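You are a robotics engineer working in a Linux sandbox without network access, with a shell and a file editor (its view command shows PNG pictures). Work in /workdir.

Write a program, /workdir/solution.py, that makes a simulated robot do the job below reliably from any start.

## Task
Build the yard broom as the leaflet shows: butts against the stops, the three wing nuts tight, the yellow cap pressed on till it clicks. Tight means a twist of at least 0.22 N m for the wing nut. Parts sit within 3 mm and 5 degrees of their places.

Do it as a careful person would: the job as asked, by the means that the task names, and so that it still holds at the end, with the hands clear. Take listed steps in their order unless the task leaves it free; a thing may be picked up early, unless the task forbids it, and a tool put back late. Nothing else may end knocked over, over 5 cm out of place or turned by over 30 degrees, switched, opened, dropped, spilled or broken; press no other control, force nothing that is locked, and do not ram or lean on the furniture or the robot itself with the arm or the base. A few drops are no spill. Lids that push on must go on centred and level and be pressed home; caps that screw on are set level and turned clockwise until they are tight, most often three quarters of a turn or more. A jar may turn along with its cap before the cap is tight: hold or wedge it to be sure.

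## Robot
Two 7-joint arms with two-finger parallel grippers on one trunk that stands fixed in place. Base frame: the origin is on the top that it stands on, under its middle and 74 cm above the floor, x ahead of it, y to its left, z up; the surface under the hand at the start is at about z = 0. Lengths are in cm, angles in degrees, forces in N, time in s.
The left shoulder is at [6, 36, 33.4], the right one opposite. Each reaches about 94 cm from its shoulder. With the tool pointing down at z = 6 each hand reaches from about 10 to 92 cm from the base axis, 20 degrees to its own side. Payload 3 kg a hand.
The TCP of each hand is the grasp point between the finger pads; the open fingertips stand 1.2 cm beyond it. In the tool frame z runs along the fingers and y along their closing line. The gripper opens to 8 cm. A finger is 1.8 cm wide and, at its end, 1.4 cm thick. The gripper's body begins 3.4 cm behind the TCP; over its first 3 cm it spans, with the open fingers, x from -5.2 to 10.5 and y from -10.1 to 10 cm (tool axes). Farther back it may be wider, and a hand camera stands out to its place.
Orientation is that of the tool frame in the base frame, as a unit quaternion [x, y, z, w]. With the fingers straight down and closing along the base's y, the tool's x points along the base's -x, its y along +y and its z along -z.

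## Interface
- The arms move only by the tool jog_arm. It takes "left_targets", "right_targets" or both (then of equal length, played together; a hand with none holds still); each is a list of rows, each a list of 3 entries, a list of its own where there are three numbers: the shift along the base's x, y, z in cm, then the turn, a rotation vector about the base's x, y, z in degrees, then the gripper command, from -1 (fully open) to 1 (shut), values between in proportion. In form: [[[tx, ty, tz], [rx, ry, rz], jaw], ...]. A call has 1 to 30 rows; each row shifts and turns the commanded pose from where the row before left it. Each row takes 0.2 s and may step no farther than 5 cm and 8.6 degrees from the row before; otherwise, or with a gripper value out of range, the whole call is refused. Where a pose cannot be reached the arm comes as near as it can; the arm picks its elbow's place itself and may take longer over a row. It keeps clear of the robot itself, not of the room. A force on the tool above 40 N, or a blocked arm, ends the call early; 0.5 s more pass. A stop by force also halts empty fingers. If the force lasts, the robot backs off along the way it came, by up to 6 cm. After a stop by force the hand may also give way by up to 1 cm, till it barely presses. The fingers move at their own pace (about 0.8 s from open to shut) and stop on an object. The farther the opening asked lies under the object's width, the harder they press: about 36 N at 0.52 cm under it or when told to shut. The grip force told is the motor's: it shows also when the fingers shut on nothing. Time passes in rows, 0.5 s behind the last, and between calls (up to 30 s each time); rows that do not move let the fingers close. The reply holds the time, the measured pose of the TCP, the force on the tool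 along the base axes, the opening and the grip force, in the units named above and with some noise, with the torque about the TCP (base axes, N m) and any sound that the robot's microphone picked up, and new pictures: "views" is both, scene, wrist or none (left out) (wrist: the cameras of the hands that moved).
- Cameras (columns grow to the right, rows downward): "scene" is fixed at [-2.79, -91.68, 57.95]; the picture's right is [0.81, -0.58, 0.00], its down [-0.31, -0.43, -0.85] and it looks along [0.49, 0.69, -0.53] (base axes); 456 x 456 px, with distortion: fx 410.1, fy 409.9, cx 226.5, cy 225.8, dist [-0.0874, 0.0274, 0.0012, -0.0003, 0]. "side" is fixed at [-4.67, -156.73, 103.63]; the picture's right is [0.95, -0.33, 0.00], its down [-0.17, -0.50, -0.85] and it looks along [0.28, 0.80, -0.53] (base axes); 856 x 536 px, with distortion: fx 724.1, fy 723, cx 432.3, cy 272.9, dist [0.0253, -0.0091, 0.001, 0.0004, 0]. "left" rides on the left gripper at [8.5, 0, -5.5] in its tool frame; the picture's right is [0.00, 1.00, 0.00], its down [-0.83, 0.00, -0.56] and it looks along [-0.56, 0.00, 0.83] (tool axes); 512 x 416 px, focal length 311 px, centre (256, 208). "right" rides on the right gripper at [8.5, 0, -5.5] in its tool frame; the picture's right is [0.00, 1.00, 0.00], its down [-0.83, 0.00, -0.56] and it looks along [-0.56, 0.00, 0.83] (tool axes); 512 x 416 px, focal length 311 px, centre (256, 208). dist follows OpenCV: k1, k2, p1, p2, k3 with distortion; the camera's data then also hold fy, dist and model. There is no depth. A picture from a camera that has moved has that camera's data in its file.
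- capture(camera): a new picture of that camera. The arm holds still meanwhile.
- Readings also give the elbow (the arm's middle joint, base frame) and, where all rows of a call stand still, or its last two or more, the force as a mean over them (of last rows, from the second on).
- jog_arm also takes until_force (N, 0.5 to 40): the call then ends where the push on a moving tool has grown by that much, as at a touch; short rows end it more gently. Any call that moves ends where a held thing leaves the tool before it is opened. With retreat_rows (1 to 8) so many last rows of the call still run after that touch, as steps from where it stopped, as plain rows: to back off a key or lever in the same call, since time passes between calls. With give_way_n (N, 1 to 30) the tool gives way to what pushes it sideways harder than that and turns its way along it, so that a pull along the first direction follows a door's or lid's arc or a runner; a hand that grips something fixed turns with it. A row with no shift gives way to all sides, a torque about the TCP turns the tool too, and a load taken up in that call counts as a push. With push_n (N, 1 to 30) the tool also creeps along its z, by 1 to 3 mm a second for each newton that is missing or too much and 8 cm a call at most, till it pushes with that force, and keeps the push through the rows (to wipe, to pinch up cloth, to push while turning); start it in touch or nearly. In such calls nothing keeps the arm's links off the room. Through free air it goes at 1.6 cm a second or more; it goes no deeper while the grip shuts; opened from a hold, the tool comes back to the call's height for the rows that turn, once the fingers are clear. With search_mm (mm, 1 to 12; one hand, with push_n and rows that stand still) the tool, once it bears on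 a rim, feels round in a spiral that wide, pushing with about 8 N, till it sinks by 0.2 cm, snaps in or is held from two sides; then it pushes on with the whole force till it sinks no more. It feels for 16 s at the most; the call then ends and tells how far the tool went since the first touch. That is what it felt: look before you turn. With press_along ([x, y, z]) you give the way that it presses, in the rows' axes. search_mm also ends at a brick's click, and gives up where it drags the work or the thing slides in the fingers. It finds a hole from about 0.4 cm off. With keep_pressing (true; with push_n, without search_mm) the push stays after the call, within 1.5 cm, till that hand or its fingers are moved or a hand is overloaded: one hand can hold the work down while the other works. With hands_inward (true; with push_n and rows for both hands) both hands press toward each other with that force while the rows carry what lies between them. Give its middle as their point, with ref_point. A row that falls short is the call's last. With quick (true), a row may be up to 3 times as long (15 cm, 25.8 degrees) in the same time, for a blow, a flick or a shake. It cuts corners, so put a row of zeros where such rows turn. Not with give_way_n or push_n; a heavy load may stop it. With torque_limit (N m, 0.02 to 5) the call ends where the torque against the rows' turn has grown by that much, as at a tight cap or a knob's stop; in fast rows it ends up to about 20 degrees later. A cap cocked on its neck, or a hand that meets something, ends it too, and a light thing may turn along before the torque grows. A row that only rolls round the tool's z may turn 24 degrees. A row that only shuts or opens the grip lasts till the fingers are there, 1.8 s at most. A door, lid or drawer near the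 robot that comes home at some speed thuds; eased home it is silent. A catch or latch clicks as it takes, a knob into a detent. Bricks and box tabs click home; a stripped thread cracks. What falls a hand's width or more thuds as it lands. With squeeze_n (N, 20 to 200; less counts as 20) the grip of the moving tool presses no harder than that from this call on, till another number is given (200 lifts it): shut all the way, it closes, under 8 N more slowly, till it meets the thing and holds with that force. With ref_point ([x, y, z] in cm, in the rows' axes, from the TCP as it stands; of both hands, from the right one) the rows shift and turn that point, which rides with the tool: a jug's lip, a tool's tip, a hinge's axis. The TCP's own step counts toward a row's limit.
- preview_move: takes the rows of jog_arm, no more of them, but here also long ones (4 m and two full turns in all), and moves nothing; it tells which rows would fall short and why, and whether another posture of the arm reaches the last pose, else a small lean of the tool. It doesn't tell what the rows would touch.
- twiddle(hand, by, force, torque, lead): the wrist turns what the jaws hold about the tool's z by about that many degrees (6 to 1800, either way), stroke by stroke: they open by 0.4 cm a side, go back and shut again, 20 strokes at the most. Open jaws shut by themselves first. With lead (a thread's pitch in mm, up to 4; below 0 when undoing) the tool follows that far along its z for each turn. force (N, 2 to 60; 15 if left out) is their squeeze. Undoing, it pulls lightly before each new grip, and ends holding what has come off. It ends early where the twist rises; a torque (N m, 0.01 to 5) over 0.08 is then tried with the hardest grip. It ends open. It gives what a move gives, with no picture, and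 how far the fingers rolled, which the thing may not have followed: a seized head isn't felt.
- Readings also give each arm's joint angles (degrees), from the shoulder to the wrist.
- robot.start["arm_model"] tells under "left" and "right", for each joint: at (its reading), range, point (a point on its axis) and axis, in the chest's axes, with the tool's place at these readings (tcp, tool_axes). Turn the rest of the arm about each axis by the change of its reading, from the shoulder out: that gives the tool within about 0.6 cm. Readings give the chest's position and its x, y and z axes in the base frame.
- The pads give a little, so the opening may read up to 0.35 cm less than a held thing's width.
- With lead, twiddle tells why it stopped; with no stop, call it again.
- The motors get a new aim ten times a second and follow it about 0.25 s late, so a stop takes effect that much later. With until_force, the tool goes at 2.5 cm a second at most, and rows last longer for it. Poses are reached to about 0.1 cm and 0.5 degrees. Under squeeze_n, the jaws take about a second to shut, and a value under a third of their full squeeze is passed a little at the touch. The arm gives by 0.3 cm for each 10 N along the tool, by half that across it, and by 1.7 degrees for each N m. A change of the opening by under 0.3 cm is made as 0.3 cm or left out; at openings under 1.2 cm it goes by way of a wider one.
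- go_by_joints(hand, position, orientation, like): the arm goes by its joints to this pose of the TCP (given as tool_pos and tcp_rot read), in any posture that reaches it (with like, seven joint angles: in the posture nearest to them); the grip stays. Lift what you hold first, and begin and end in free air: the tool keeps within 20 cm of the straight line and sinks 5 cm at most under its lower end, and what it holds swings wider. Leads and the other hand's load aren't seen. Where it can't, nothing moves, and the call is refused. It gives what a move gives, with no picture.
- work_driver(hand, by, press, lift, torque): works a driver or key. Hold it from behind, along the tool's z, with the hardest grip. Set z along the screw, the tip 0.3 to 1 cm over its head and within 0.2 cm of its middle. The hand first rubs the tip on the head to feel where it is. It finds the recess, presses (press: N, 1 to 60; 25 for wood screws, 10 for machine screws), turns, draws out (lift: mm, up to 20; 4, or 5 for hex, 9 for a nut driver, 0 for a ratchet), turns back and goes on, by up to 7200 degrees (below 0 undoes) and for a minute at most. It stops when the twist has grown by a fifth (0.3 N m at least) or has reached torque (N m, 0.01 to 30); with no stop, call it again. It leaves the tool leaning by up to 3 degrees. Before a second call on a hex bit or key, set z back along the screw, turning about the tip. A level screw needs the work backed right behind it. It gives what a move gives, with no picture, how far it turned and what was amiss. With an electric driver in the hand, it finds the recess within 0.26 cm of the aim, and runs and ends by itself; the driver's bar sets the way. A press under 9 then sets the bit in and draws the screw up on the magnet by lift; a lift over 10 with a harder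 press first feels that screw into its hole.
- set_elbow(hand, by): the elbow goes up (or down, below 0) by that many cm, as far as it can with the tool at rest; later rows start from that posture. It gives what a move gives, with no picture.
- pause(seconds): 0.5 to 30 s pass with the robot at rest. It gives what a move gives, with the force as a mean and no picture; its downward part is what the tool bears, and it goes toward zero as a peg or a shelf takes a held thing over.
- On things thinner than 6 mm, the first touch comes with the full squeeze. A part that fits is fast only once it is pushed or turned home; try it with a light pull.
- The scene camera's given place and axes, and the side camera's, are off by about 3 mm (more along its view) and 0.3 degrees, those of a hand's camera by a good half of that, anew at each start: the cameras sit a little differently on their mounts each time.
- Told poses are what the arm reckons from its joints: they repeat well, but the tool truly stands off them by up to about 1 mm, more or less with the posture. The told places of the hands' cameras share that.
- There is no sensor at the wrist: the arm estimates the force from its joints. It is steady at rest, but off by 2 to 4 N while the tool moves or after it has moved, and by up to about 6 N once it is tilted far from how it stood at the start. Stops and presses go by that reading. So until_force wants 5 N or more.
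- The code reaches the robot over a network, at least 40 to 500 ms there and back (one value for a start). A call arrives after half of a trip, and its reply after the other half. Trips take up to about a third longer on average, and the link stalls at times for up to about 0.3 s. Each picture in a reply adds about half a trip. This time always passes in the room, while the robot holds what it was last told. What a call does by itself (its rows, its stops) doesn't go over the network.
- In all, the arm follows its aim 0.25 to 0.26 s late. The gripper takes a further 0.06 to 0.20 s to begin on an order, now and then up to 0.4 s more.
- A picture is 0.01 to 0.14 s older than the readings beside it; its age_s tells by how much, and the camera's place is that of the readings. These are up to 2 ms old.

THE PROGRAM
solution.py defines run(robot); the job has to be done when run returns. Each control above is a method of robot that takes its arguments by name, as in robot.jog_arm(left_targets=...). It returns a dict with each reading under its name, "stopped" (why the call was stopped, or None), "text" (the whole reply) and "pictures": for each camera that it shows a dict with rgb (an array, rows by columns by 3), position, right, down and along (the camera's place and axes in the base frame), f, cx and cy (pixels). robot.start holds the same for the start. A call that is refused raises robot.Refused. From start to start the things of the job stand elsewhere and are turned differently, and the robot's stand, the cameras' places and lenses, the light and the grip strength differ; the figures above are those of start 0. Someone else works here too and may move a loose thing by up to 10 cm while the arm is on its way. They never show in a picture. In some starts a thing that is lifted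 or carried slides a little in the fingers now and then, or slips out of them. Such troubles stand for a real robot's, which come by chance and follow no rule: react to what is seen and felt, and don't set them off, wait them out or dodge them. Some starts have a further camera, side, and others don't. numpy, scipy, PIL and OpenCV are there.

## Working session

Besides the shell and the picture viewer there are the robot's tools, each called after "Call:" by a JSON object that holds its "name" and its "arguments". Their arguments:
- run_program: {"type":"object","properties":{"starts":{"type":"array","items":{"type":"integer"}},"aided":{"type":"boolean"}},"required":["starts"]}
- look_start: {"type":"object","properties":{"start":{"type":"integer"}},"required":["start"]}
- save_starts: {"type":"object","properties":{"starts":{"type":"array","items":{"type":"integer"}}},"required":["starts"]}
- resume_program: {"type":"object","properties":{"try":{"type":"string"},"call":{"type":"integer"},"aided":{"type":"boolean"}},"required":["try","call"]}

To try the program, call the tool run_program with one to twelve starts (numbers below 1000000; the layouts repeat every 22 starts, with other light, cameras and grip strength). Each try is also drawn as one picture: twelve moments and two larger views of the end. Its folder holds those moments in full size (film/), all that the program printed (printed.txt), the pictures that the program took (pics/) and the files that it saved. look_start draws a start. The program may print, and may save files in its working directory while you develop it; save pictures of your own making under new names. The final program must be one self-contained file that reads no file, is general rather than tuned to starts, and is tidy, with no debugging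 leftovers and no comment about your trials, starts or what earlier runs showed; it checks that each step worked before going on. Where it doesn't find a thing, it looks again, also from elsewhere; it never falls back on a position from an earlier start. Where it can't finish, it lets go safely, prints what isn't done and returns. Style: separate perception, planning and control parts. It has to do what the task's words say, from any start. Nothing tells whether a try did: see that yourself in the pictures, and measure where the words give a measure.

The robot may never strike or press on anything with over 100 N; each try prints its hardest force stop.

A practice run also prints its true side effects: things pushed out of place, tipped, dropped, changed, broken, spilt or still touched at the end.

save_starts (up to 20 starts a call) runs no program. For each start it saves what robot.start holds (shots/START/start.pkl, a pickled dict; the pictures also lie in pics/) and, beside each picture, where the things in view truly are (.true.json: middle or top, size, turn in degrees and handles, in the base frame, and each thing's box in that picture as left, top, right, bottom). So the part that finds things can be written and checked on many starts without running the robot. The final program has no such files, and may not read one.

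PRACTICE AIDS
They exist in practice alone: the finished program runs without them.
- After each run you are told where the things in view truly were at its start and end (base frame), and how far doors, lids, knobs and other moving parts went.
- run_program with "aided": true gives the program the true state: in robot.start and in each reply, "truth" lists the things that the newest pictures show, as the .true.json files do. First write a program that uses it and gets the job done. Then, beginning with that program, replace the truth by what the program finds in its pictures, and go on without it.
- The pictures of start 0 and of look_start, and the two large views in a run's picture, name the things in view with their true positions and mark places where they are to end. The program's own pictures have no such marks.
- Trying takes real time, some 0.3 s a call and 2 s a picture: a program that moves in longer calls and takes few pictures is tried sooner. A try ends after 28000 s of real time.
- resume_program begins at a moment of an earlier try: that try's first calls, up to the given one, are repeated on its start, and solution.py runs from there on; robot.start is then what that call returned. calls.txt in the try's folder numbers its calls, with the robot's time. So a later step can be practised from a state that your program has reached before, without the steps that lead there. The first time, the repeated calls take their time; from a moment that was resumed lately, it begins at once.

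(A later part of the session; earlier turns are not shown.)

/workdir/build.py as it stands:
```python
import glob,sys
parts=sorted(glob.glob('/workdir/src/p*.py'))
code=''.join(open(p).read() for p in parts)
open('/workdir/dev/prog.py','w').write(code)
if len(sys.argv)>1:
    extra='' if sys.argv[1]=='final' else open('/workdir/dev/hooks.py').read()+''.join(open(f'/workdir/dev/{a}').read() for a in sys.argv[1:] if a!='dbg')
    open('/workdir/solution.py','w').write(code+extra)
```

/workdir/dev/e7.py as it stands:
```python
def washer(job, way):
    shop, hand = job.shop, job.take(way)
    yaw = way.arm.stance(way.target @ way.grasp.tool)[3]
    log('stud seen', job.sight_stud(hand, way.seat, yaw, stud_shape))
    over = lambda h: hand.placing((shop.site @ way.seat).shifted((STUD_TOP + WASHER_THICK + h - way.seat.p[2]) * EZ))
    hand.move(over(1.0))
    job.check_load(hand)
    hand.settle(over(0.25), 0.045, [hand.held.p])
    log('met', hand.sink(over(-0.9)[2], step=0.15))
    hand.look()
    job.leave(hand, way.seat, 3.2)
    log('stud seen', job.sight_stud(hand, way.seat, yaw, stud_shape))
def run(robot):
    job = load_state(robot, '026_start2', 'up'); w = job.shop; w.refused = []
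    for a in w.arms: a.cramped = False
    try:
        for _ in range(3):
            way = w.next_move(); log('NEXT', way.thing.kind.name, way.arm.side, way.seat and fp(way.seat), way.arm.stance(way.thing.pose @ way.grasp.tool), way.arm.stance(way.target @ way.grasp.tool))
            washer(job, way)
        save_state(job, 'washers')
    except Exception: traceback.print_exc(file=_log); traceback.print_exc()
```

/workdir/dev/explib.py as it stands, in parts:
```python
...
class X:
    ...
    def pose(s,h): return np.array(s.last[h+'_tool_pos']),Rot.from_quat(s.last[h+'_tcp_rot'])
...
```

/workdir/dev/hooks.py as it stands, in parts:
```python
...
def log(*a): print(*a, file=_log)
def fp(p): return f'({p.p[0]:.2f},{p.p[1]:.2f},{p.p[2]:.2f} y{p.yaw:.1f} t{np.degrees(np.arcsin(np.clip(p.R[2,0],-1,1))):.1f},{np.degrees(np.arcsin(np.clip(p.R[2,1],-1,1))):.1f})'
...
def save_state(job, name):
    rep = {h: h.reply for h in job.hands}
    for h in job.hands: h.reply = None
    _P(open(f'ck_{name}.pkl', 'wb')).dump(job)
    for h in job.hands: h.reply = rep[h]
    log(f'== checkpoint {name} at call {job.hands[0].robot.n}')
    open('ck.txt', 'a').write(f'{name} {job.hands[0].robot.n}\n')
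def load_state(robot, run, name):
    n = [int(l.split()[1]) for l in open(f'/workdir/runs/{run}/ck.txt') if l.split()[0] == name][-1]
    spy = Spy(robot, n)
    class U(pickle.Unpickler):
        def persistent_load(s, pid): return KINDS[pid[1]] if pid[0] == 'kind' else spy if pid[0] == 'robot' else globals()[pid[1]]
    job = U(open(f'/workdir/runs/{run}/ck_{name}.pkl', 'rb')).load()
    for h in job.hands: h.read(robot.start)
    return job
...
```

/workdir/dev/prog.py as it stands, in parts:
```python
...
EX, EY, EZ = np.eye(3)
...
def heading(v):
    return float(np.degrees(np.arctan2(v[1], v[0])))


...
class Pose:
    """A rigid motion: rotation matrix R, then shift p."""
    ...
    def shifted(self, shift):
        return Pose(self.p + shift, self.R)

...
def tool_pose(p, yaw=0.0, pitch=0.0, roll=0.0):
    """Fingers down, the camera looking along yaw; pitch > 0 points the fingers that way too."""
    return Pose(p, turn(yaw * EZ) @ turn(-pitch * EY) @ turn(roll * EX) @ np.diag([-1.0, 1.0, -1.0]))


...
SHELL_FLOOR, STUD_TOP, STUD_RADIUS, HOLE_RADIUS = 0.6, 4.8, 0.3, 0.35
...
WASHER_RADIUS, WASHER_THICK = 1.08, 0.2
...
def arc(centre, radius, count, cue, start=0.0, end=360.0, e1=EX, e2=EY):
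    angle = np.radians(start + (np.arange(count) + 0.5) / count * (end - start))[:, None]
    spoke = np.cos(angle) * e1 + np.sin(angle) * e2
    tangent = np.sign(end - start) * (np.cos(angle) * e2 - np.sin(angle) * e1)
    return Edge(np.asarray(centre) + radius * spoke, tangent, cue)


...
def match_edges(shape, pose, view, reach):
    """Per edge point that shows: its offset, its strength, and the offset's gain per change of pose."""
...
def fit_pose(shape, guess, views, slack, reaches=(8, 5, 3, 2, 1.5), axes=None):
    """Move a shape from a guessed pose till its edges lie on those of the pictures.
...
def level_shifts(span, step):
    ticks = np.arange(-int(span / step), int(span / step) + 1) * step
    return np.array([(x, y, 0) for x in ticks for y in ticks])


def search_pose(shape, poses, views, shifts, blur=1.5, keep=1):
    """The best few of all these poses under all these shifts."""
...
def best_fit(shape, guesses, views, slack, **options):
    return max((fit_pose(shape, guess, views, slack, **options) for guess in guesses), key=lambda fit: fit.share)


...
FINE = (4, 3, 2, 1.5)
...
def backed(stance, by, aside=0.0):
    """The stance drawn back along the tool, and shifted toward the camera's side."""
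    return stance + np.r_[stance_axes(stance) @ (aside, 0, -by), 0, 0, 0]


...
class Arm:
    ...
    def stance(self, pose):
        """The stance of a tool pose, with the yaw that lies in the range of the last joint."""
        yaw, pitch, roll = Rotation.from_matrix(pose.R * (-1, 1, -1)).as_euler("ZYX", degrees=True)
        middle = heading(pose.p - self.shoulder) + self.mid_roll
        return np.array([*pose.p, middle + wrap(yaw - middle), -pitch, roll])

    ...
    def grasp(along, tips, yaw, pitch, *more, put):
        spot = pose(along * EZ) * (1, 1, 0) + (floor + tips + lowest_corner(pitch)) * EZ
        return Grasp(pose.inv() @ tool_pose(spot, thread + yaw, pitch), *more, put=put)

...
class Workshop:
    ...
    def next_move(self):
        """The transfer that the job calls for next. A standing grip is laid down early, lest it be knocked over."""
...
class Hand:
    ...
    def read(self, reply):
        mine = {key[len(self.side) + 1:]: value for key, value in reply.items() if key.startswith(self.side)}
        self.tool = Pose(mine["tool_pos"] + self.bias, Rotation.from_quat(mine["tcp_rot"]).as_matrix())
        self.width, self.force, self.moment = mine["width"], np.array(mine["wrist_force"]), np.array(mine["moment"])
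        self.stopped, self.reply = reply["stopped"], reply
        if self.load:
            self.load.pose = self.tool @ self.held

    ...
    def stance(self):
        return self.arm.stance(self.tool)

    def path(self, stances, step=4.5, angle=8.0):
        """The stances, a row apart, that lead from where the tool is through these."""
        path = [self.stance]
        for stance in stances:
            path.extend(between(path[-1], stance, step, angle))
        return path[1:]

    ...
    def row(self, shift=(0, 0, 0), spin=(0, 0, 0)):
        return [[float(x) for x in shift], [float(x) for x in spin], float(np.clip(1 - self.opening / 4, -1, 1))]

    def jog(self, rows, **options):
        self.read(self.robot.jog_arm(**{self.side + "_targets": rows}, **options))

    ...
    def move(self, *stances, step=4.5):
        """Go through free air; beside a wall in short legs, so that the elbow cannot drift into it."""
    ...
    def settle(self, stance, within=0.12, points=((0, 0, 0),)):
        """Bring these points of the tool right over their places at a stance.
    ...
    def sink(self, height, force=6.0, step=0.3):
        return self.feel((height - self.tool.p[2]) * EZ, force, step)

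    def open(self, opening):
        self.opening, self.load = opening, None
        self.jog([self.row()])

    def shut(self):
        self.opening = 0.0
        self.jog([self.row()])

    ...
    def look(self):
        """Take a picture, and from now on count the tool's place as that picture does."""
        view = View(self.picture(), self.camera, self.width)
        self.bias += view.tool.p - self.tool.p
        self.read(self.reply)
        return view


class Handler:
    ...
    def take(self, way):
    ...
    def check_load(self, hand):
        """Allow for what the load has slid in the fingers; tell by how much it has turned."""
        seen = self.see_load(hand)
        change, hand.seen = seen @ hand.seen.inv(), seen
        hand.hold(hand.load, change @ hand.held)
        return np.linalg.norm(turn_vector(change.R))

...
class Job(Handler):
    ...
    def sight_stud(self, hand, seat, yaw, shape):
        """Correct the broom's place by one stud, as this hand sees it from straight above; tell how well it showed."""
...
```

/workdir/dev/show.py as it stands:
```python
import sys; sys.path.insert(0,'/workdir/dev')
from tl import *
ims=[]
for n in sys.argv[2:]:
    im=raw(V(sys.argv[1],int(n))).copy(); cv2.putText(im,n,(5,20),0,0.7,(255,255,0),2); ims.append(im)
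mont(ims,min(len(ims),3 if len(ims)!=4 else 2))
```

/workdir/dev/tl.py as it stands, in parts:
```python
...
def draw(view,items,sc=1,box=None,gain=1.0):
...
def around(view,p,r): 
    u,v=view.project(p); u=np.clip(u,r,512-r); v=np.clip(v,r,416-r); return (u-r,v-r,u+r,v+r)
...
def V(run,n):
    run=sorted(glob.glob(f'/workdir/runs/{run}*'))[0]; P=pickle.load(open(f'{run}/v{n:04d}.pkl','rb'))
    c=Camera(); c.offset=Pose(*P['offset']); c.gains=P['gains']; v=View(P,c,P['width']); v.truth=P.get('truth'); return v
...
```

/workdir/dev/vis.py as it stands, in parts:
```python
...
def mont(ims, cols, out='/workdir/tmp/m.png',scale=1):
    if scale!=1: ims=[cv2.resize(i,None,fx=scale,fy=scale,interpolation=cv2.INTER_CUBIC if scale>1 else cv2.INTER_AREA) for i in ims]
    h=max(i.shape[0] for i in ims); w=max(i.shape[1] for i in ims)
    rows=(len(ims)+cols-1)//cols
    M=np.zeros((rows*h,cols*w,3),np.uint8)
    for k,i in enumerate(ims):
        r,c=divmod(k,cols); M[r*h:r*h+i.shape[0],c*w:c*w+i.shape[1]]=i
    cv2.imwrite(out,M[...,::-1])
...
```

```bash
cd /workdir && cut -c1-190 runs/027_start2/log.txt | head -100
```

```text
NEXT washer left (-3.92,10.61,3.60 y0.0 t0.0,0.0) [  50.29   29.71    2.8  -178.48   -0.      0.  ] [  20.61    7.07    4.53 -106.82   -0.      0.  ]
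  #924 1205.5 L22 [44.29 29.45  9.82] [-178.7    0.1   -0.2] F[-0.5  2.  -1.2] Mz-0.04 w3.46 e1   
  #925 1206.2 L1 [44.3  29.44  9.82] [-178.6    0.1   -0.3] F[-0.5  2.  -1.1] Mz-0.04 w3.46 e1 {'views': 'wrist'}  
refit washer (50.29,29.71,1.90 y1.5 t0.0,0.0) -> (50.28,29.73,1.90 y1.5 t0.0,0.0) 0.87 52
  #926 1207.6 L3 [50.16 29.72  5.81] [-178.6   -0.2    0.1] F[-1.3  0.2 -0.4] Mz0.12 w3.46 e3   
  #927 1209.5 L7 [50.2  29.69  2.8 ] [-178.6   -0.2    0.1] F[-0.7  0.4 -0.8] Mz0.24 w3.46 e3 {'until_force': 8.0}  
  #928 1210.5 L1 [50.2  29.69  2.81] [-178.6   -0.2    0.1] F[-0.6  0.4 -0.6] Mz0.22 w1.97 e3   
width 1.97 expected 2.16
  #929 1211.8 L4 [50.12 29.64  9.8 ] [-178.6   -0.2    0.1] F[ 0.6  1.3 -0.6] Mz-0.17 w1.97 e2   
  #931 1215.5 L15 [18.65  0.82 10.86] [-106.8    0.    -0.2] F[ 0.1  0.9 -0.9] Mz0.02 w1.97 e-0   
  #932 1216.2 L1 [18.65  0.82 10.86] [-106.7    0.    -0.2] F[ 0.2  0.7 -0.8] Mz0.02 w1.97 e-0 {'views': 'wrist'}  
stud [-0.04  0.05  0.  ] 0.86 22
stud seen True
  #933 1218.3 go_by_joints L0 [18.66  0.83 10.86] [-106.7    0.    -0.2] F[ 0.1  0.6 -1. ] Mz0.02 w1.97 e-0 {'hand': 'left', 'position': [18.65, 0.82, 10.86], 'orientation': [0.802, 0.597, -
  #934 1219.5 L2 [20.49  7.06  6.97] [-106.7    0.    -0.2] F[-1.3  0.5 -1.1] Mz0.05 w1.97 e2   
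  #935 1220.2 L1 [20.48  7.03  6.97] [-106.7    0.    -0.2] F[-1.2  0.6 -1.2] Mz0.04 w1.97 e2 {'views': 'wrist'}  
in hand washer [ 0.02  0.02 -0.06] [-0.01 -1.44 -0.  ] 0.81 36
  #936 1221.8 L5 [20.44  7.09  6.12] [-107.    -1.5    0.3] F[ 0.2  1.3 -1.4] Mz-0.08 w1.97 e4   
  #937 1224.0 L8 [20.46  7.07  5.04] [-107.1   -1.5    0.3] F[0.  0.6 0.3] Mz0.12 w1.97 e5 {'until_force': 6.0}  
met False
  #938 1224.7 L1 [20.45  7.07  5.04] [-107.1   -1.5    0.3] F[0.1 0.4 0.2] Mz0.13 w1.97 e5 {'views': 'wrist'}  
  #939 1225.7 L1 [20.45  7.07  5.04] [-107.1   -1.5    0.3] F[-0.1  0.4  0.3] Mz0.13 w3.16 e5   
  #940 1227.2 L4 [20.4   6.99 11.97] [-107.1   -1.4    0.2] F[ 0.4  0.8 -0.9] Mz-0.15 w3.16 e-5   
  #942 1229.2 go_by_joints L0 [20.38  6.92 11.99] [-107.1   -1.4    0.2] F[1.  0.7 0.4] Mz0.01 w3.16 e-0 {'hand': 'left', 'position': [20.4, 6.99, 11.97], 'orientation': [0.804, 0.594, 0.011
  #943 1230.5 L4 [18.59  0.89 10.82] [-107.    -0.2   -0. ] F[-0.3  1.7  0. ] Mz-0.11 w3.16 e-0   
  #944 1231.3 L1 [18.59  0.9  10.83] [-107.    -0.2   -0. ] F[-0.3  1.8 -0.1] Mz-0.11 w3.16 e-0 {'views': 'wrist'}  
stud [ 0.56 -0.36  0.  ] 0.36 22
stud seen False
NEXT washer left (-3.92,-10.61,3.60 y0.0 t0.0,0.0) [  50.15   34.71    2.8  -178.48   -0.      0.  ] [  40.89    0.98    4.53 -106.82   -0.      0.  ]
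  #946 1234.2 L11 [44.06 34.47  9.75] [-178.2    0.3    0.2] F[-1.5 -0.2 -0.2] Mz-0.02 w3.46 e-1   
  #947 1235.0 L1 [44.07 34.46  9.74] [-178.1    0.2    0.2] F[-1.5 -0.1 -0.2] Mz-0.01 w3.46 e-2 {'views': 'wrist'}  
refit washer (50.15,34.71,1.90 y1.5 t0.0,0.0) -> (50.16,34.71,1.90 y1.5 t0.0,0.0) 0.9 52
  #948 1236.9 go_by_joints L0 [44.06 34.45  9.72] [-178.1    0.2    0.2] F[-1.9 -0.4 -0.8] Mz0.11 w3.46 e-0 {'hand': 'left', 'position': [44.07, 34.46, 9.74], 'orientation': [1.0, 0.017, -0.
  #949 1238.1 L3 [50.05 34.68  5.83] [-178.7    0.1   -0. ] F[ 0.2 -0.8 -1.3] Mz0.0 w3.46 e-1   
  #950 1239.8 L6 [50.05 34.7   2.87] [-178.6   -0.     0. ] F[-1.6 -1.5  0.4] Mz0.05 w3.46 e-2 {'until_force': 8.0}  
  #951 1241.0 L1 [50.05 34.71  2.87] [-178.6   -0.     0. ] F[-1.6 -1.3  0.4] Mz0.05 w1.97 e-2   
width 1.97 expected 2.16
  #952 1242.3 L4 [49.96 34.66  9.84] [-178.6   -0.    -0.1] F[-0.4  0.9 -1.1] Mz0.0 w1.97 e-1   
  #954 1245.8 L14 [38.97 -5.32 10.95] [-107.    -0.3    0.2] F[-1.1  1.5 -1.5] Mz-0.05 w1.97 e-0   
  #955 1246.5 L1 [39.   -5.28 10.96] [-107.    -0.3    0.2] F[-1.1  1.5 -1.4] Mz-0.05 w1.97 e-0 {'views': 'wrist'}  
stud [-0.   -0.02  0.  ] 0.77 22
stud seen True
  #956 1247.5 L2 [40.79  1.01  6.91] [-106.5    0.2   -0.1] F[-0.9  0.6 -0.6] Mz-0.05 w1.97 e-1   
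  #957 1248.2 L1 [40.78  0.94  6.96] [-106.5    0.1   -0.2] F[-0.9  0.7 -0.6] Mz-0.03 w1.97 e-1 {'views': 'wrist'}  
in hand washer [-0.02 -0.    0.02] [-0.11 -1.56 -0.  ] 0.92 36
  #958 1249.8 L5 [40.8   0.87  6.24] [-107.    -1.4   -0.1] F[-1.1  2.3  0.6] Mz-0.08 w1.97 e-1   
  #959 1251.4 L5 [40.77  0.97  6.28] [-106.5   -1.6    0.3] F[-1.5  1.4  0.8] Mz-0.08 w1.97 e-1   
  #960 1253.0 L5 [40.8   0.87  6.27] [-107.    -1.7   -0.4] F[-1.1  0.9 -0.6] Mz-0.11 w1.97 e-1   
  #961 1255.1 L8 [40.79  0.86  5.02] [-107.    -1.7   -0.4] F[-0.6  0.8 -0.6] Mz0.0 w1.97 e-1 {'until_force': 6.0}  
met False
  #962 1255.8 L1 [40.79  0.86  5.03] [-107.    -1.7   -0.4] F[-0.8  0.7 -0.5] Mz0.0 w1.97 e-1 {'views': 'wrist'}  
  #963 1257.0 L1 [40.79  0.85  5.03] [-107.    -1.7   -0.4] F[-0.8  0.6 -0.5] Mz0.0 w3.16 e-1   
  #964 1258.4 L4 [40.81  0.8  12.08] [-107.    -1.6   -0.4] F[-1.1  0.  -0.6] Mz0.07 w3.16 e-1   
  #966 1259.8 L4 [38.8  -5.43 10.8 ] [-106.8   -0.3   -0. ] F[ 1.2  0.4 -1. ] Mz-0.05 w3.16 e-0   
  #967 1260.5 L1 [38.81 -5.39 10.8 ] [-106.8   -0.3   -0. ] F[ 1.1  0.5 -1. ] Mz-0.05 w3.16 e-0 {'views': 'wrist'}  
stud [-0.61  0.01  0.  ] 0.32 22
stud seen False
NEXT washer left (4.20,0.00,3.60 y0.0 t0.0,0.0) [  50.02   39.71    2.8  -178.48   -0.      0.  ] [  33.08   11.8     4.53 -106.82   -0.      0.  ]
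  #969 1263.8 L12 [43.91 39.52  9.74] [-178.3    0.6    0.1] F[-0.4  0.1 -1.6] Mz-0.05 w3.46 e-1   
  #970 1264.5 L1 [43.92 39.54  9.79] [-178.2    0.6    0.1] F[-0.4  0.5 -1.5] Mz-0.02 w3.46 e-1 {'views': 'wrist'}  
refit washer (50.02,39.71,1.90 y1.5 t0.0,0.0) -> (49.98,39.75,1.90 y1.5 t0.0,0.0) 0.75 52
  #971 1265.7 L3 [49.9  39.67  5.88] [-178.9   -0.2   -0.1] F[0.1 0.7 0. ] Mz0.0 w3.46 e-3   
  #972 1267.7 L7 [49.91 39.73  2.75] [-178.9   -0.3   -0.2] F[-0.1  1.  -0.6] Mz-0.04 w3.46 e-2 {'until_force': 8.0}  
  #973 1268.6 L1 [49.92 39.73  2.76] [-178.9   -0.3   -0.2] F[-0.2  1.1 -0.3] Mz-0.03 w1.97 e-2   
width 1.97 expected 2.16
  #974 1270.0 L4 [49.86 39.67  9.8 ] [-178.7   -0.3   -0.2] F[-1.2 -0.2 -2.1] Mz-0.24 w1.97 e-1   
  #976 1273.4 L14 [31.14  5.43 10.84] [-107.     0.1    0.1] F[ 0.   1.  -0.8] Mz-0.07 w1.97 e0   
  #977 1274.1 L1 [31.16  5.47 10.84] [-107.1    0.1    0.1] F[ 0.1  1.2 -0.7] Mz-0.08 w1.97 e0 {'views': 'wrist'}  
stud [0.11 0.01 0.  ] 0.64 22
stud seen True
  #978 1275.1 L2 [33.13 11.9   6.82] [-106.6    0.1    0.2] F[-0.8  0.9  0. ] Mz-0.08 w1.97 e1   
  #979 1275.9 L1 [33.12 11.85  6.84] [-106.6    0.1    0.1] F[-1.3  0.8 -0.1] Mz-0.05 w1.97 e1 {'views': 'wrist'}  
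in hand washer [ 0.03  0.   -0.02] [-0.11 -1.57 -0.  ] 0.97 36
  #980 1277.5 L5 [33.07 11.68  6.07] [-106.6   -1.7   -0.2] F[-0.6  0.5 -1.1] Mz0.09 w1.97 e1   
  #981 1279.0 L5 [33.03 11.75  6.17] [-107.1   -1.7   -0.2] F[-0.5  0.4 -1.6] Mz-0.01 w1.97 e1   
  #982 1281.4 L9 [33.07 11.78  4.85] [-107.1   -1.7   -0.2] F[ 0.5 -0.4 -1. ] Mz-0.02 w1.97 e1 {'until_force': 6.0}  
met False
  #983 1282.1 L1 [33.07 11.79  4.85] [-107.1   -1.7   -0.2] F[ 0.4 -0.6 -0.8] Mz-0.01 w1.97 e1 {'views': 'wrist'}  
  #984 1283.3 L1 [33.07 11.79  4.85] [-107.1   -1.7   -0.2] F[ 0.3 -0.6 -0.7] Mz-0.02 w3.16 e1   
  #985 1284.7 L4 [33.03 11.72 11.89] [-107.1   -1.7   -0.2] F[-0.7  0.4  0.5] Mz-0.06 w3.16 e-0   
  #987 1286.1 L4 [31.2   5.5  10.85] [-107.     0.1    0.1] F[-0.5  1.1 -0.1] Mz0.03 w3.16 e0   
  #988 1286.8 L1 [31.21  5.52 10.85] [-107.     0.1    0.1] F[-0.6  1.  -0.1] Mz0.04 w3.16 e0 {'views': 'wrist'}  
stud [-0.68  0.05 -0.  ] 0.41 22
stud seen False
== checkpoint washers at call 988
```

```bash
cd /workdir && python3 dev/show.py 027 932 935 938 944 967 988
```

```text
(no output)
```

View /workdir/tmp/m.png

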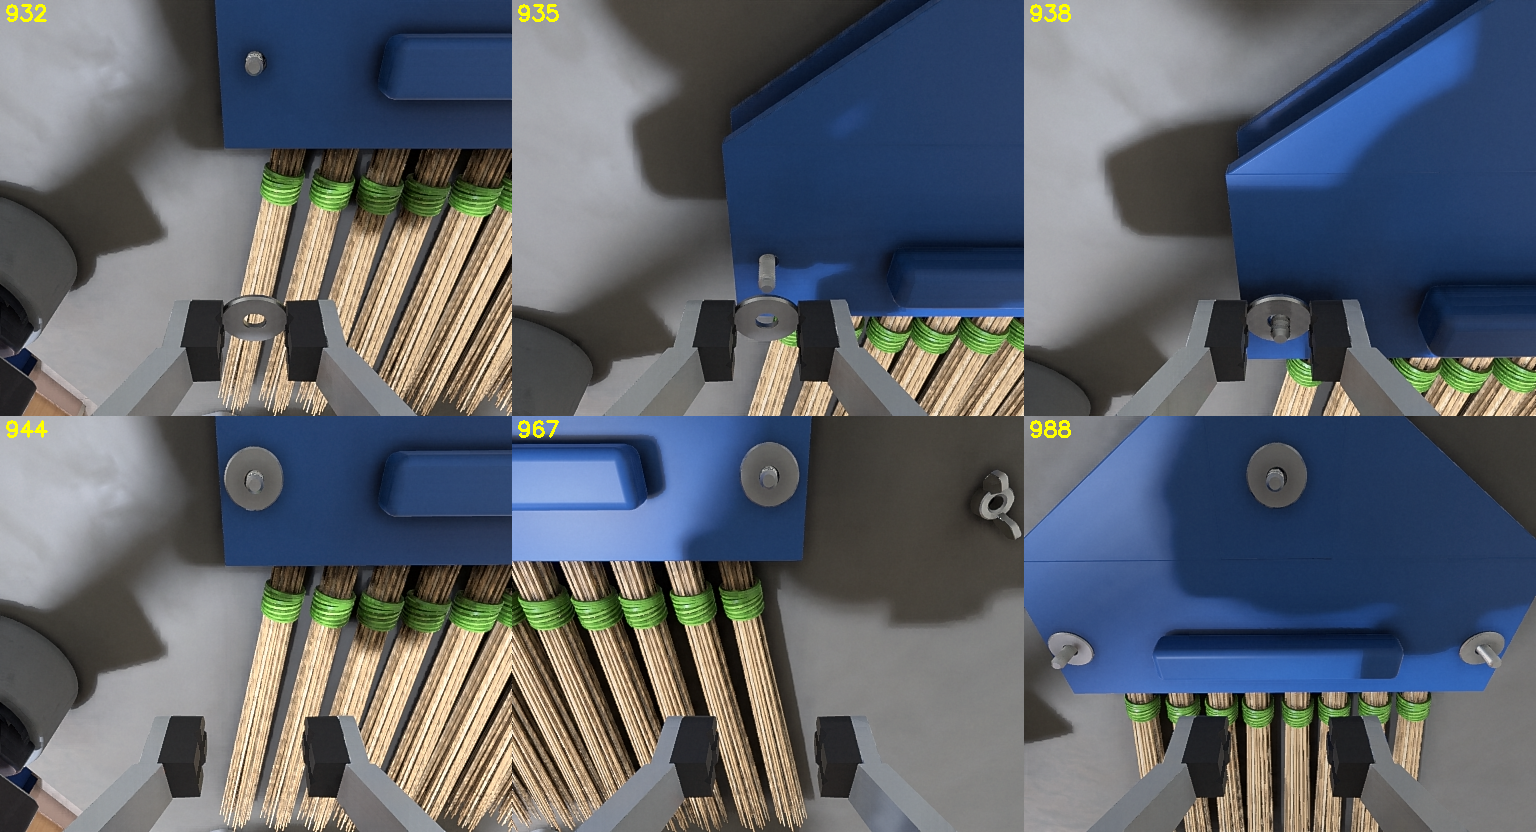

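```bash
cd /workdir && cat > tmp/a.py <<'E'
import sys; sys.path.insert(0,'/workdir/dev')
from tl import *
ims=[]
for n,c in ((932,(254,62)),(944,(254,62)),(955,(256,62)),(967,(256,62)),(977,(252,60)),(988,(252,60))):
    v=V('027',n); ims.append(draw(v,[],6,(c[0]-36,c[1]-36,c[0]+36,c[1]+36),1.3))
mont(ims,3)
E
python3 tmp/a.py
```

```text
(no output)
```

View /workdir/tmp/m.png

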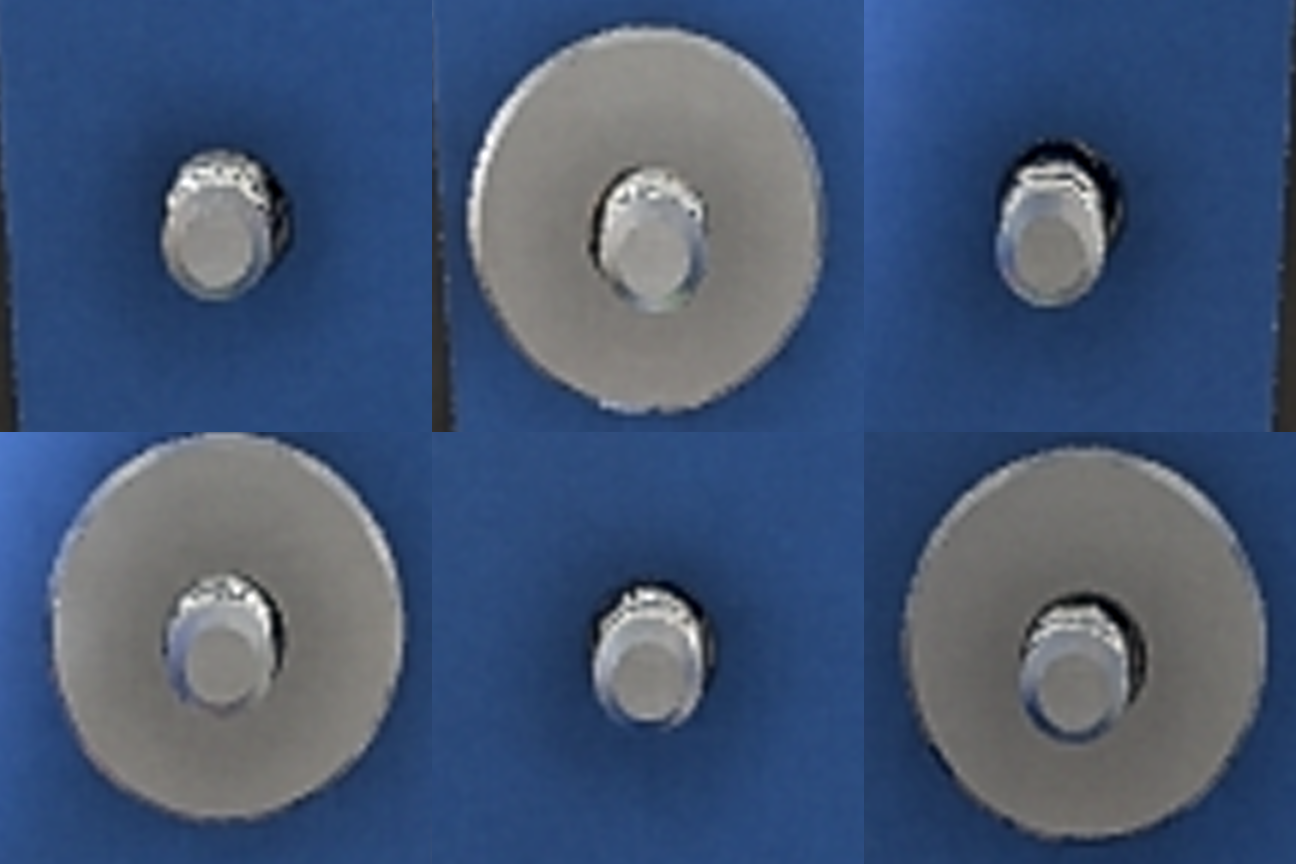

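```bash
cd /workdir && cat > tmp/a.py <<'E'
import sys; sys.path.insert(0,'/workdir/dev')
from tl import *
disc=lambda eye:[arc((0,0,0),0.2,16,"warm")]
rim=lambda eye:[arc(-1.35*EZ,WASHER_RADIUS,36,"warm")]
for n,top in ((932,(20.6,7.07)),(944,(20.6,7.07)),(955,(40.85,1.0)),(967,(40.85,1)),(977,(33.1,11.8)),(988,(33.1,11.8))):
    v=V('027',n); T=Pose((*top,4.8))
    sh=stud_shape if n in(932,955,977) else rim
    a=best_fit(sh,search_pose(sh,[T],[v],level_shifts(0.8,0.05),2.0),[v],(0.2,0.2,0.01,0,0,0),reaches=FINE)
    b=fit_pose(disc,a.pose,[v],(0.06,0.06,0.001,0,0,0),(2,1.5,1.5))
    print(n,a.pose.p,round(a.share,2),b.pose.p,round(b.share,2))
E
python3 tmp/a.py
cat > dev/e8.py <<'E'
exec(open('/workdir/dev/e7.py').read().split('def run')[0])
def ringed(eye): return [arc(-1.35*EZ,WASHER_RADIUS,36,"warm"), arc((0,0,0),0.2,12,"warm")]
def run(robot):
    job = load_state(robot, '026_start2', 'up'); w = job.shop; w.refused = []
    for a in w.arms: a.cramped = False
    try:
        for _ in range(3):
            washer(job, w.next_move())
        save_state(job, 'washers')
        way = w.next_move(); log('NEXT', way.thing.kind.name, way.arm.side, way.seat and fp(way.seat), way.arm.stance(way.thing.pose @ way.grasp.tool), way.arm.stance(way.target @ way.grasp.tool))
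        hand = job.take(way); arm = way.arm
        top = w.site(np.r_[way.seat.p[:2], STUD_TOP]); mid = heading(top - arm.shoulder) + arm.mid_roll; log('mid', mid)
        yaw = mid + 90
        log('stud seen', job.sight_stud(hand, way.seat, yaw, ringed))
        top = w.site(np.r_[way.seat.p[:2], STUD_TOP])
        def over(h):
            t = tool_pose((0,0,0), yaw); return arm.stance(t.shifted(top + h * EZ - t(hand.held.p)))
        hand.move(over(1.0))
        job.check_load(hand)
        hand.settle(over(0.25), 0.045, [hand.held.p])
        log('met', hand.sink(over(-0.9)[2], 5, 0.05), over(0)); hand.look()
        for k in range(4):
            hand.jog([hand.row(spin=-15*EZ)]*3, push_n=4)
        log(hand.reply['text'][:900]); hand.look()
        for k in range(12):
            hand.open(4.6); hand.jog([hand.row(spin=22.5*EZ)]*8)
            hand.settle(np.r_[top[:2], hand.tool.p[2], yaw, 0, 0], 0.08)
            if k < 2: hand.look()
            hand.shut()
            hand.jog([hand.row(spin=-15*EZ)]*12, push_n=4, torque_limit=0.2)
            if hand.stopped: break
        hand.jog([hand.row()]*3); hand.look()
        hand.open(4.6); hand.move(backed(hand.stance,3)); hand.look()
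    except Exception: traceback.print_exc(file=_log); traceback.print_exc()
E
python3 build.py e8.py
```

```text
932 [20.577  7.12   4.8  ] 0.86 [20.58   7.106  4.8  ] 0.25
944 [20.578  7.079  4.8  ] 0.53 [20.6    7.096  4.8  ] 0.44
955 [40.885  0.959  4.8  ] 0.77 [40.892  0.948  4.8  ] 0.31
967 [40.953  0.91   4.8  ] 0.61 [40.917  0.947  4.8  ] 0.38
977 [33.19  11.801  4.8  ] 0.64 [33.219 11.778  4.8  ] 0.12
988 [33.124 11.777  4.8  ] 0.44 [33.113 11.775  4.8  ] 0.81
```

Call:
{"name": "resume_program", "arguments": {"try": "026_start2", "call": 922}}

```text
start 2: the program ran to its end; ended at 1346 s after 104 calls; force stops 0; side effects: none; picture: runs/028_start2/film.png
truly, at the start (base frame, cm): grooved broom shell middle [31.6, 27.9, 2.4], turned -100.0 degrees; broom bundle middle [15.1, -12.5, 1.2], turned -68.0 degrees; broom bundle middle [26.8, -21.0, 1.2], turned -90.0 degrees; broom bundle middle [31.6, -21.0, 1.2], turned -90.0 degrees; broom bundle middle [36.4, -21.0, 1.2], turned -90.0 degrees; broom bundle middle [41.2, -21.0, 1.2], turned -90.0 degrees; broom bundle middle [46.0, -21.0, 1.2], turned -90.0 degrees; broom bundle middle [50.7, -21.6, 1.2], turned -91.0 degrees; broom bundle middle [60.5, -16.3, 1.2], turned -85.0 degrees; broom handle middle [28.5, 13.3, 1.2], turned 179.0 degrees; handle grip middle [69.3, -12.2, 5.5], turned 17.0 degrees; clamp bar middle [55.8, 28.2, 2.2], turned 2.0 degrees; broom head cover middle [62.8, 56.3, 1.1], turned 98.0 degrees; washer middle [49.8, 39.6, 1.8], turned 92.0 degrees; washer middle [50.0, 34.6, 1.8], turned 92.0 degrees; washer middle [50.1, 29.6, 1.8], turned 92.0 degrees
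truly, at the end (base frame, cm): grooved broom shell middle [31.8, 8.0, 2.4], turned 71.0 degrees; broom bundle middle [30.4, -10.2, 1.5], turned -22.0 degrees; broom bundle middle [16.9, -5.1, 1.5], turned -138.0 degrees; broom bundle middle [19.5, -6.3, 1.5], turned -153.0 degrees; broom bundle middle [22.2, -7.5, 1.5], turned -163.0 degrees; broom bundle middle [24.9, -8.5, 1.5], turned -83.0 degrees; broom bundle middle [36.1, -11.5, 1.5], turned -15.0 degrees; broom bundle middle [27.6, -9.4, 1.5], turned -31.0 degrees; broom bundle middle [33.2, -10.9, 1.5], turned -19.0 degrees; broom handle middle [37.4, 24.7, 1.4], turned -108.0 degrees; handle grip middle [32.1, 53.7, 1.5], turned 106.0 degrees; broom head cover middle [31.6, 8.0, 3.9], turned 71.0 degrees; washer middle [33.0, 12.0, 3.6], turned 162.0 degrees; washer middle [40.5, 0.9, 3.4], turned 161.0 degrees; washer middle [20.4, 7.7, 3.4], turned 161.0 degrees; hanging cap middle [50.5, 4.3, 1.4], turned 48.0 degrees
```

```bash
cd /workdir && sed -n '/checkpoint washers/,$p' runs/028_start2/log.txt | cut -c1-230; python3 dev/show.py 028 $(ls runs/028_start2/v*.pkl | tail -9 | sed 's/.*v0*\([0-9]*\).pkl/\1/')
```

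```text
== checkpoint washers at call 991
NEXT wing nut right (-3.92,10.61,3.60 y150.0 t0.0,0.0) [54.4   9.63  1.35 48.85 -0.    0.  ] [20.68  7.15  4.98 43.18 -0.    0.  ]
  #993 1295.6 L20 [33.49 51.97 42.03] [29.9  0.2 -0.3] F[-0.2  0.3 -0.8] Mz0.05 w3.16 e3   
  #995 1300.8 R21 [58.33 14.2   8.31] [48.8 -0.1  0.2] F[ 0.3 -0.1  1.9] Mz0.0 w2.86 e-6   
  #996 1301.6 R1 [58.35 14.12  8.35] [48.7  0.2  0.1] F[-0.6  0.4  1.4] Mz-0.03 w2.86 e-6 {'views': 'wrist'}  
refit wing nut (54.40,9.63,0.00 y-131.2 t0.0,0.0) -> (54.07,9.49,0.00 y-133.4 t0.0,0.0) 0.63 99
  #997 1303.6 R3 [54.13  9.62  4.5 ] [46.8  0.3  0. ] F[ 0.1 -0.5  0.7] Mz-0.01 w2.86 e-7   
  #998 1305.1 R5 [54.04  9.53  4.2 ] [46.8  0.   0.1] F[ 1.2 -1.   1.4] Mz0.05 w2.86 e-7   
  #999 1306.9 R6 [54.01  9.58  1.48] [46.8  0.   0.1] F[ 1.1 -1.   1. ] Mz-0.08 w2.86 e-7 {'until_force': 8.0}  
  #1000 1308.0 R1 [54.03  9.53  1.46] [46.8  0.   0.1] F[ 0.1 -0.5  1.1] Mz-0.12 w1.35 e-7   
width 1.35 expected 1.4
  #1001 1309.4 R4 [53.99  9.51  8.45] [46.8  0.   0.1] F[0.3 0.8 0.7] Mz-0.15 w1.35 e-7   
mid 116.19977675165354
  #1003 1314.4 R22 [14.82  4.36 10.9 ] [-154.2   -0.4   -0. ] F[1.1 0.9 2. ] Mz0.01 w1.35 e-12   
  #1004 1315.2 R1 [14.81  4.36 10.9 ] [-154.2   -0.4   -0. ] F[1.1 0.9 2. ] Mz0.01 w1.35 e-12 {'views': 'wrist'}  
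stud [-0.19 -0.14  0.  ] 0.38 48
stud seen False
  #1005 1317.9 go_by_joints R0 [14.82  4.36 10.88] [-154.3   -0.4   -0. ] F[1.8 0.6 1.3] Mz0.07 w1.35 e-1 {'hand': 'right', 'position': [14.81, 4.36, 10.9], 'orientation': [0.975, 0.223, 0.003, -0.001], 'like': [77.75862565046036,
  #1006 1319.6 R2 [20.64  7.23  7.39] [-153.7   -0.     0. ] F[ 0.1 -0.5  0.1] Mz0.0 w1.35 e-2   
  #1007 1320.3 R1 [20.64  7.22  7.38] [-153.7   -0.     0. ] F[ 0.2 -0.5  0.1] Mz-0.01 w1.35 e-2 {'views': 'wrist'}  
in hand wing nut [-0.12  0.01 -0.01] [-0.01  1.8   0.19] 0.57 79
  #1008 1321.9 R5 [20.74  7.25  6.56] [-153.7   -0.     0. ] F[0.2 0.5 1.2] Mz-0.01 w1.35 e-2   
  #1009 1324.1 R24 [20.73  7.25  6.23] [-153.7   -0.     0. ] F[1.6 0.6 2.4] Mz-0.12 w1.35 e-2 {'until_force': 5} stopped in row 8 (right hand): the force on the tool changed by as much as was asked; the commanded pose now lies on
met True [ 20.77   7.21   6.26 206.2   -0.     0.  ]
  #1010 1324.9 R1 [20.73  7.25  6.23] [-153.7   -0.     0. ] F[1.5 0.6 2.4] Mz-0.12 w1.35 e-2 {'views': 'wrist'}  
  #1011 1326.1 R3 [20.73  7.27  6.23] [160.8   0.3   0.1] F[-0.1 -0.4  3.3] Mz-0.15 w1.35 e-0 {'push_n': 4}  
  #1012 1327.2 R3 [20.76  7.3   6.23] [115.8  -0.    0. ] F[ 0.9 -0.4  2. ] Mz-0.05 w1.35 e1 {'push_n': 4}  
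  #1013 1328.4 R3 [20.77  7.26  6.23] [71.   0.2 -0.1] F[ 1.2 -0.7  3.9] Mz-0.08 w1.35 e3 {'push_n': 4}  
  #1014 1329.5 R3 [20.78  7.22  6.23] [26.   0.1  0.1] F[0.1 0.9 4.5] Mz0.0 w1.35 e5 {'push_n': 4}  
clock: 1329.5
left_tool_pos: [33.55, 52.03, 42.02]
left_tcp_rot: [-0.257, 0.966, -0.002, 0.001]
left_wrist_force: [0.2, -0.8, -1.0]
left_moment: [0.19, -0.17, -0.03]
left_width: 3.16
left_grip_force: 0.1
left_joint angles: [-22.2, -44.7, -6.1, 145.1, -4.2, 79.4, 4.0]
left_elbow: [-9.48, 30.61, 61.58]
right_tool_pos: [20.78, 7.22, 6.23]
right_tcp_rot: [-0.225, 0.974, 0.001, 0.001]
right_wrist_force: [0.1, 0.9, 4.5]
right_moment: [-0.01, -0.12, 0.0]
right_width: 1.35
right_grip_force: 26.3
right_joint angles: [94.9, 19.1, -20.2, 144.3, 20.5, 18.7, 30.3]
right_elbow: [7.31, -18.19, 60.69]
right joints allow a turn about the tool's z of: [110.0, -300.0]
chest position: [-0.01, 0.01, 33.4]
chest axes: [[1.0, 0.0, 0.0], [0.0, 1.0, 0.0], [0.0, 0.0, 1.0]]
  #1015 1330.3 R1 [20.78  7.22  6.23] [26.   0.1  0.1] F[-0.2  0.7  4.7] Mz0.02 w1.35 e5 {'views': 'wrist'}  
  #1016 1331.5 R1 [20.73  7.3   6.11] [26.2  0.1  0.1] F[1.8 0.1 1. ] Mz-0.04 w4.64 e5   
  #1017 1333.6 R8 [20.79  7.26  6.14] [-153.7    0.1   -0.1] F[ 1.3  0.2 -0.5] Mz-0.03 w4.64 e-3   
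  #1018 1335.2 R5 [20.64  7.17  6.09] [-153.8    0.1   -0.1] F[-0.6  1.6  1.3] Mz-0.14 w4.64 e-3   
  #1019 1335.9 R1 [20.64  7.16  6.09] [-153.8    0.1   -0.1] F[-0.7  1.7  1.2] Mz-0.14 w4.64 e-3 {'views': 'wrist'}  
  #1020 1337.1 R1 [20.64  7.16  6.08] [-153.8    0.2   -0.1] F[-0.6  1.6  1.2] Mz-0.11 w1.3 e-3   
  #1021 1341.4 R12 [20.61  7.23  5.92] [67.2 -0.1  0.2] F[ 1.5 -1.2  0.9] Mz-0.01 w1.3 e2 {'push_n': 4, 'torque_limit': 0.2} stopped in row 11 (right hand): the torque grew by the amount asked; the commanded pose is now the measur
  #1022 1342.5 R3 [20.6   7.22  5.92] [67.3 -0.1  0.2] F[ 1.4 -1.3  0.9] Mz0.03 w1.3 e2   
  #1023 1343.3 R1 [20.6   7.22  5.92] [67.3 -0.1  0.2] F[ 1.4 -1.4  0.9] Mz0.01 w1.3 e2 {'views': 'wrist'}  
  #1024 1344.5 R1 [20.6   7.22  5.92] [67.3 -0.1  0.2] F[ 1.5 -1.3  0.8] Mz0.02 w4.59 e2   
  #1025 1345.3 R1 [20.58  7.2   8.95] [67.3 -0.   0.2] F[ 2.2  0.3 -0.6] Mz-0.16 w4.59 e2   
  #1026 1346.1 R1 [20.58  7.2   8.93] [67.3 -0.1  0.2] F[ 2.1  0.4 -0.6] Mz-0.14 w4.59 e2 {'views': 'wrist'}  
```

View /workdir/tmp/m.png

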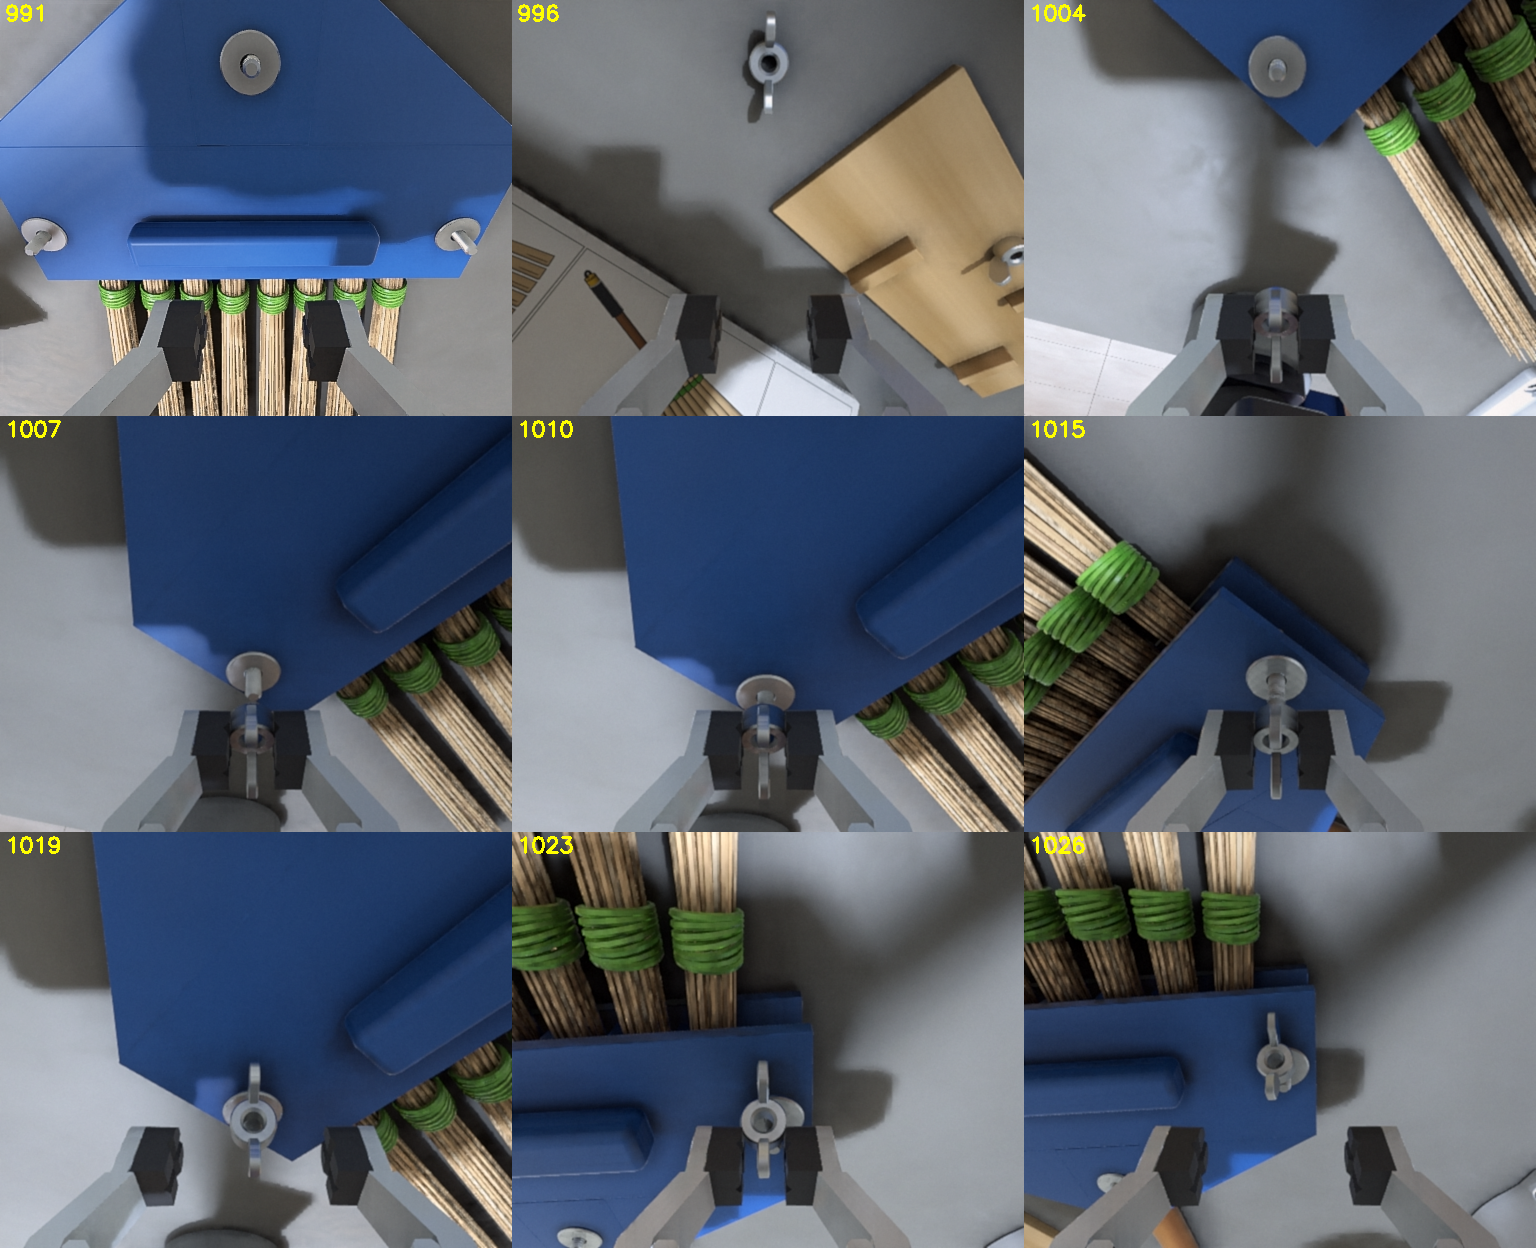

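```bash
cd /workdir && cat > tmp/a.py <<'E'
import sys; sys.path.insert(0,'/workdir/dev')
from tl import *
ims=[]
for r,n,top,z in (('027',944,(20.6,7.07),3.5),('027',967,(40.85,1),3.5),('027',988,(33.1,11.8),3.7),('028',1004,(20.6,7.07),3.5)):
    v=V(r,n); T=Pose((*top,z))
    for R in (0.98,1.0,1.02,1.05,1.08):
        sh=lambda eye:[arc((0,0,0),R,36,"warm")]
        a=best_fit(sh,search_pose(sh,[T],[v],level_shifts(0.8,0.05),2.0),[v],(0.2,0.2,0.001,0,0,0),reaches=FINE)
        o,s,_=match_edges(sh,a.pose,v,3)
        print(n,R,a.pose.p,round(a.share,2),np.round(np.median(o),2),np.round(np.std(o),2))
        if R==1.0: ims.append(draw(v,[(sh,a.pose),(lambda e:[arc((0,0,4.8-z),0.2,12,'any'),arc((0,0,4.7-z),0.3,16,'any')],a.pose)],6,around(v,a.pose.p,40),1.3))
mont(ims,2)
E
python3 tmp/a.py
```

```text
944 0.98 [20.422  7.124  3.5  ] 0.33 -3.29 1.77
944 1.0 [20.443  7.126  3.5  ] 0.33 -2.89 1.78
944 1.02 [20.53   7.154  3.5  ] 0.28 -2.32 1.55
944 1.05 [20.596  7.111  3.5  ] 0.42 -1.73 1.19
944 1.08 [20.576  7.084  3.5  ] 0.58 -0.82 0.6
967 0.98 [41.035  0.842  3.5  ] 0.31 -3.39 1.76
967 1.0 [41.021  0.858  3.5  ] 0.31 -2.83 1.75
967 1.02 [41.007  0.877  3.5  ] 0.33 -2.13 1.7
967 1.05 [40.984  0.902  3.5  ] 0.47 -1.26 1.27
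967 1.08 [40.949  0.92   3.5  ] 0.67 -0.41 0.58
988 0.98 [33.054 11.85   3.7  ] 0.31 -3.26 1.8
988 1.0 [33.074 11.843  3.7  ] 0.33 -2.69 1.77
988 1.02 [33.097 11.836  3.7  ] 0.36 -2.17 1.69
988 1.05 [33.129 11.82   3.7  ] 0.42 -1.49 1.19
988 1.08 [33.196 11.775  3.7  ] 0.69 -0.3 0.56
1004 0.98 [20.444  6.833  3.5  ] 0.31 -3.11 1.7
1004 1.0 [20.451  6.852  3.5  ] 0.31 -3.02 1.71
1004 1.02 [20.467  6.87   3.5  ] 0.33 -2.2 1.74
1004 1.05 [20.505  6.911  3.5  ] 0.42 -1.68 1.55
1004 1.08 [20.487  7.008  3.5  ] 0.44 -1.31 0.72
```

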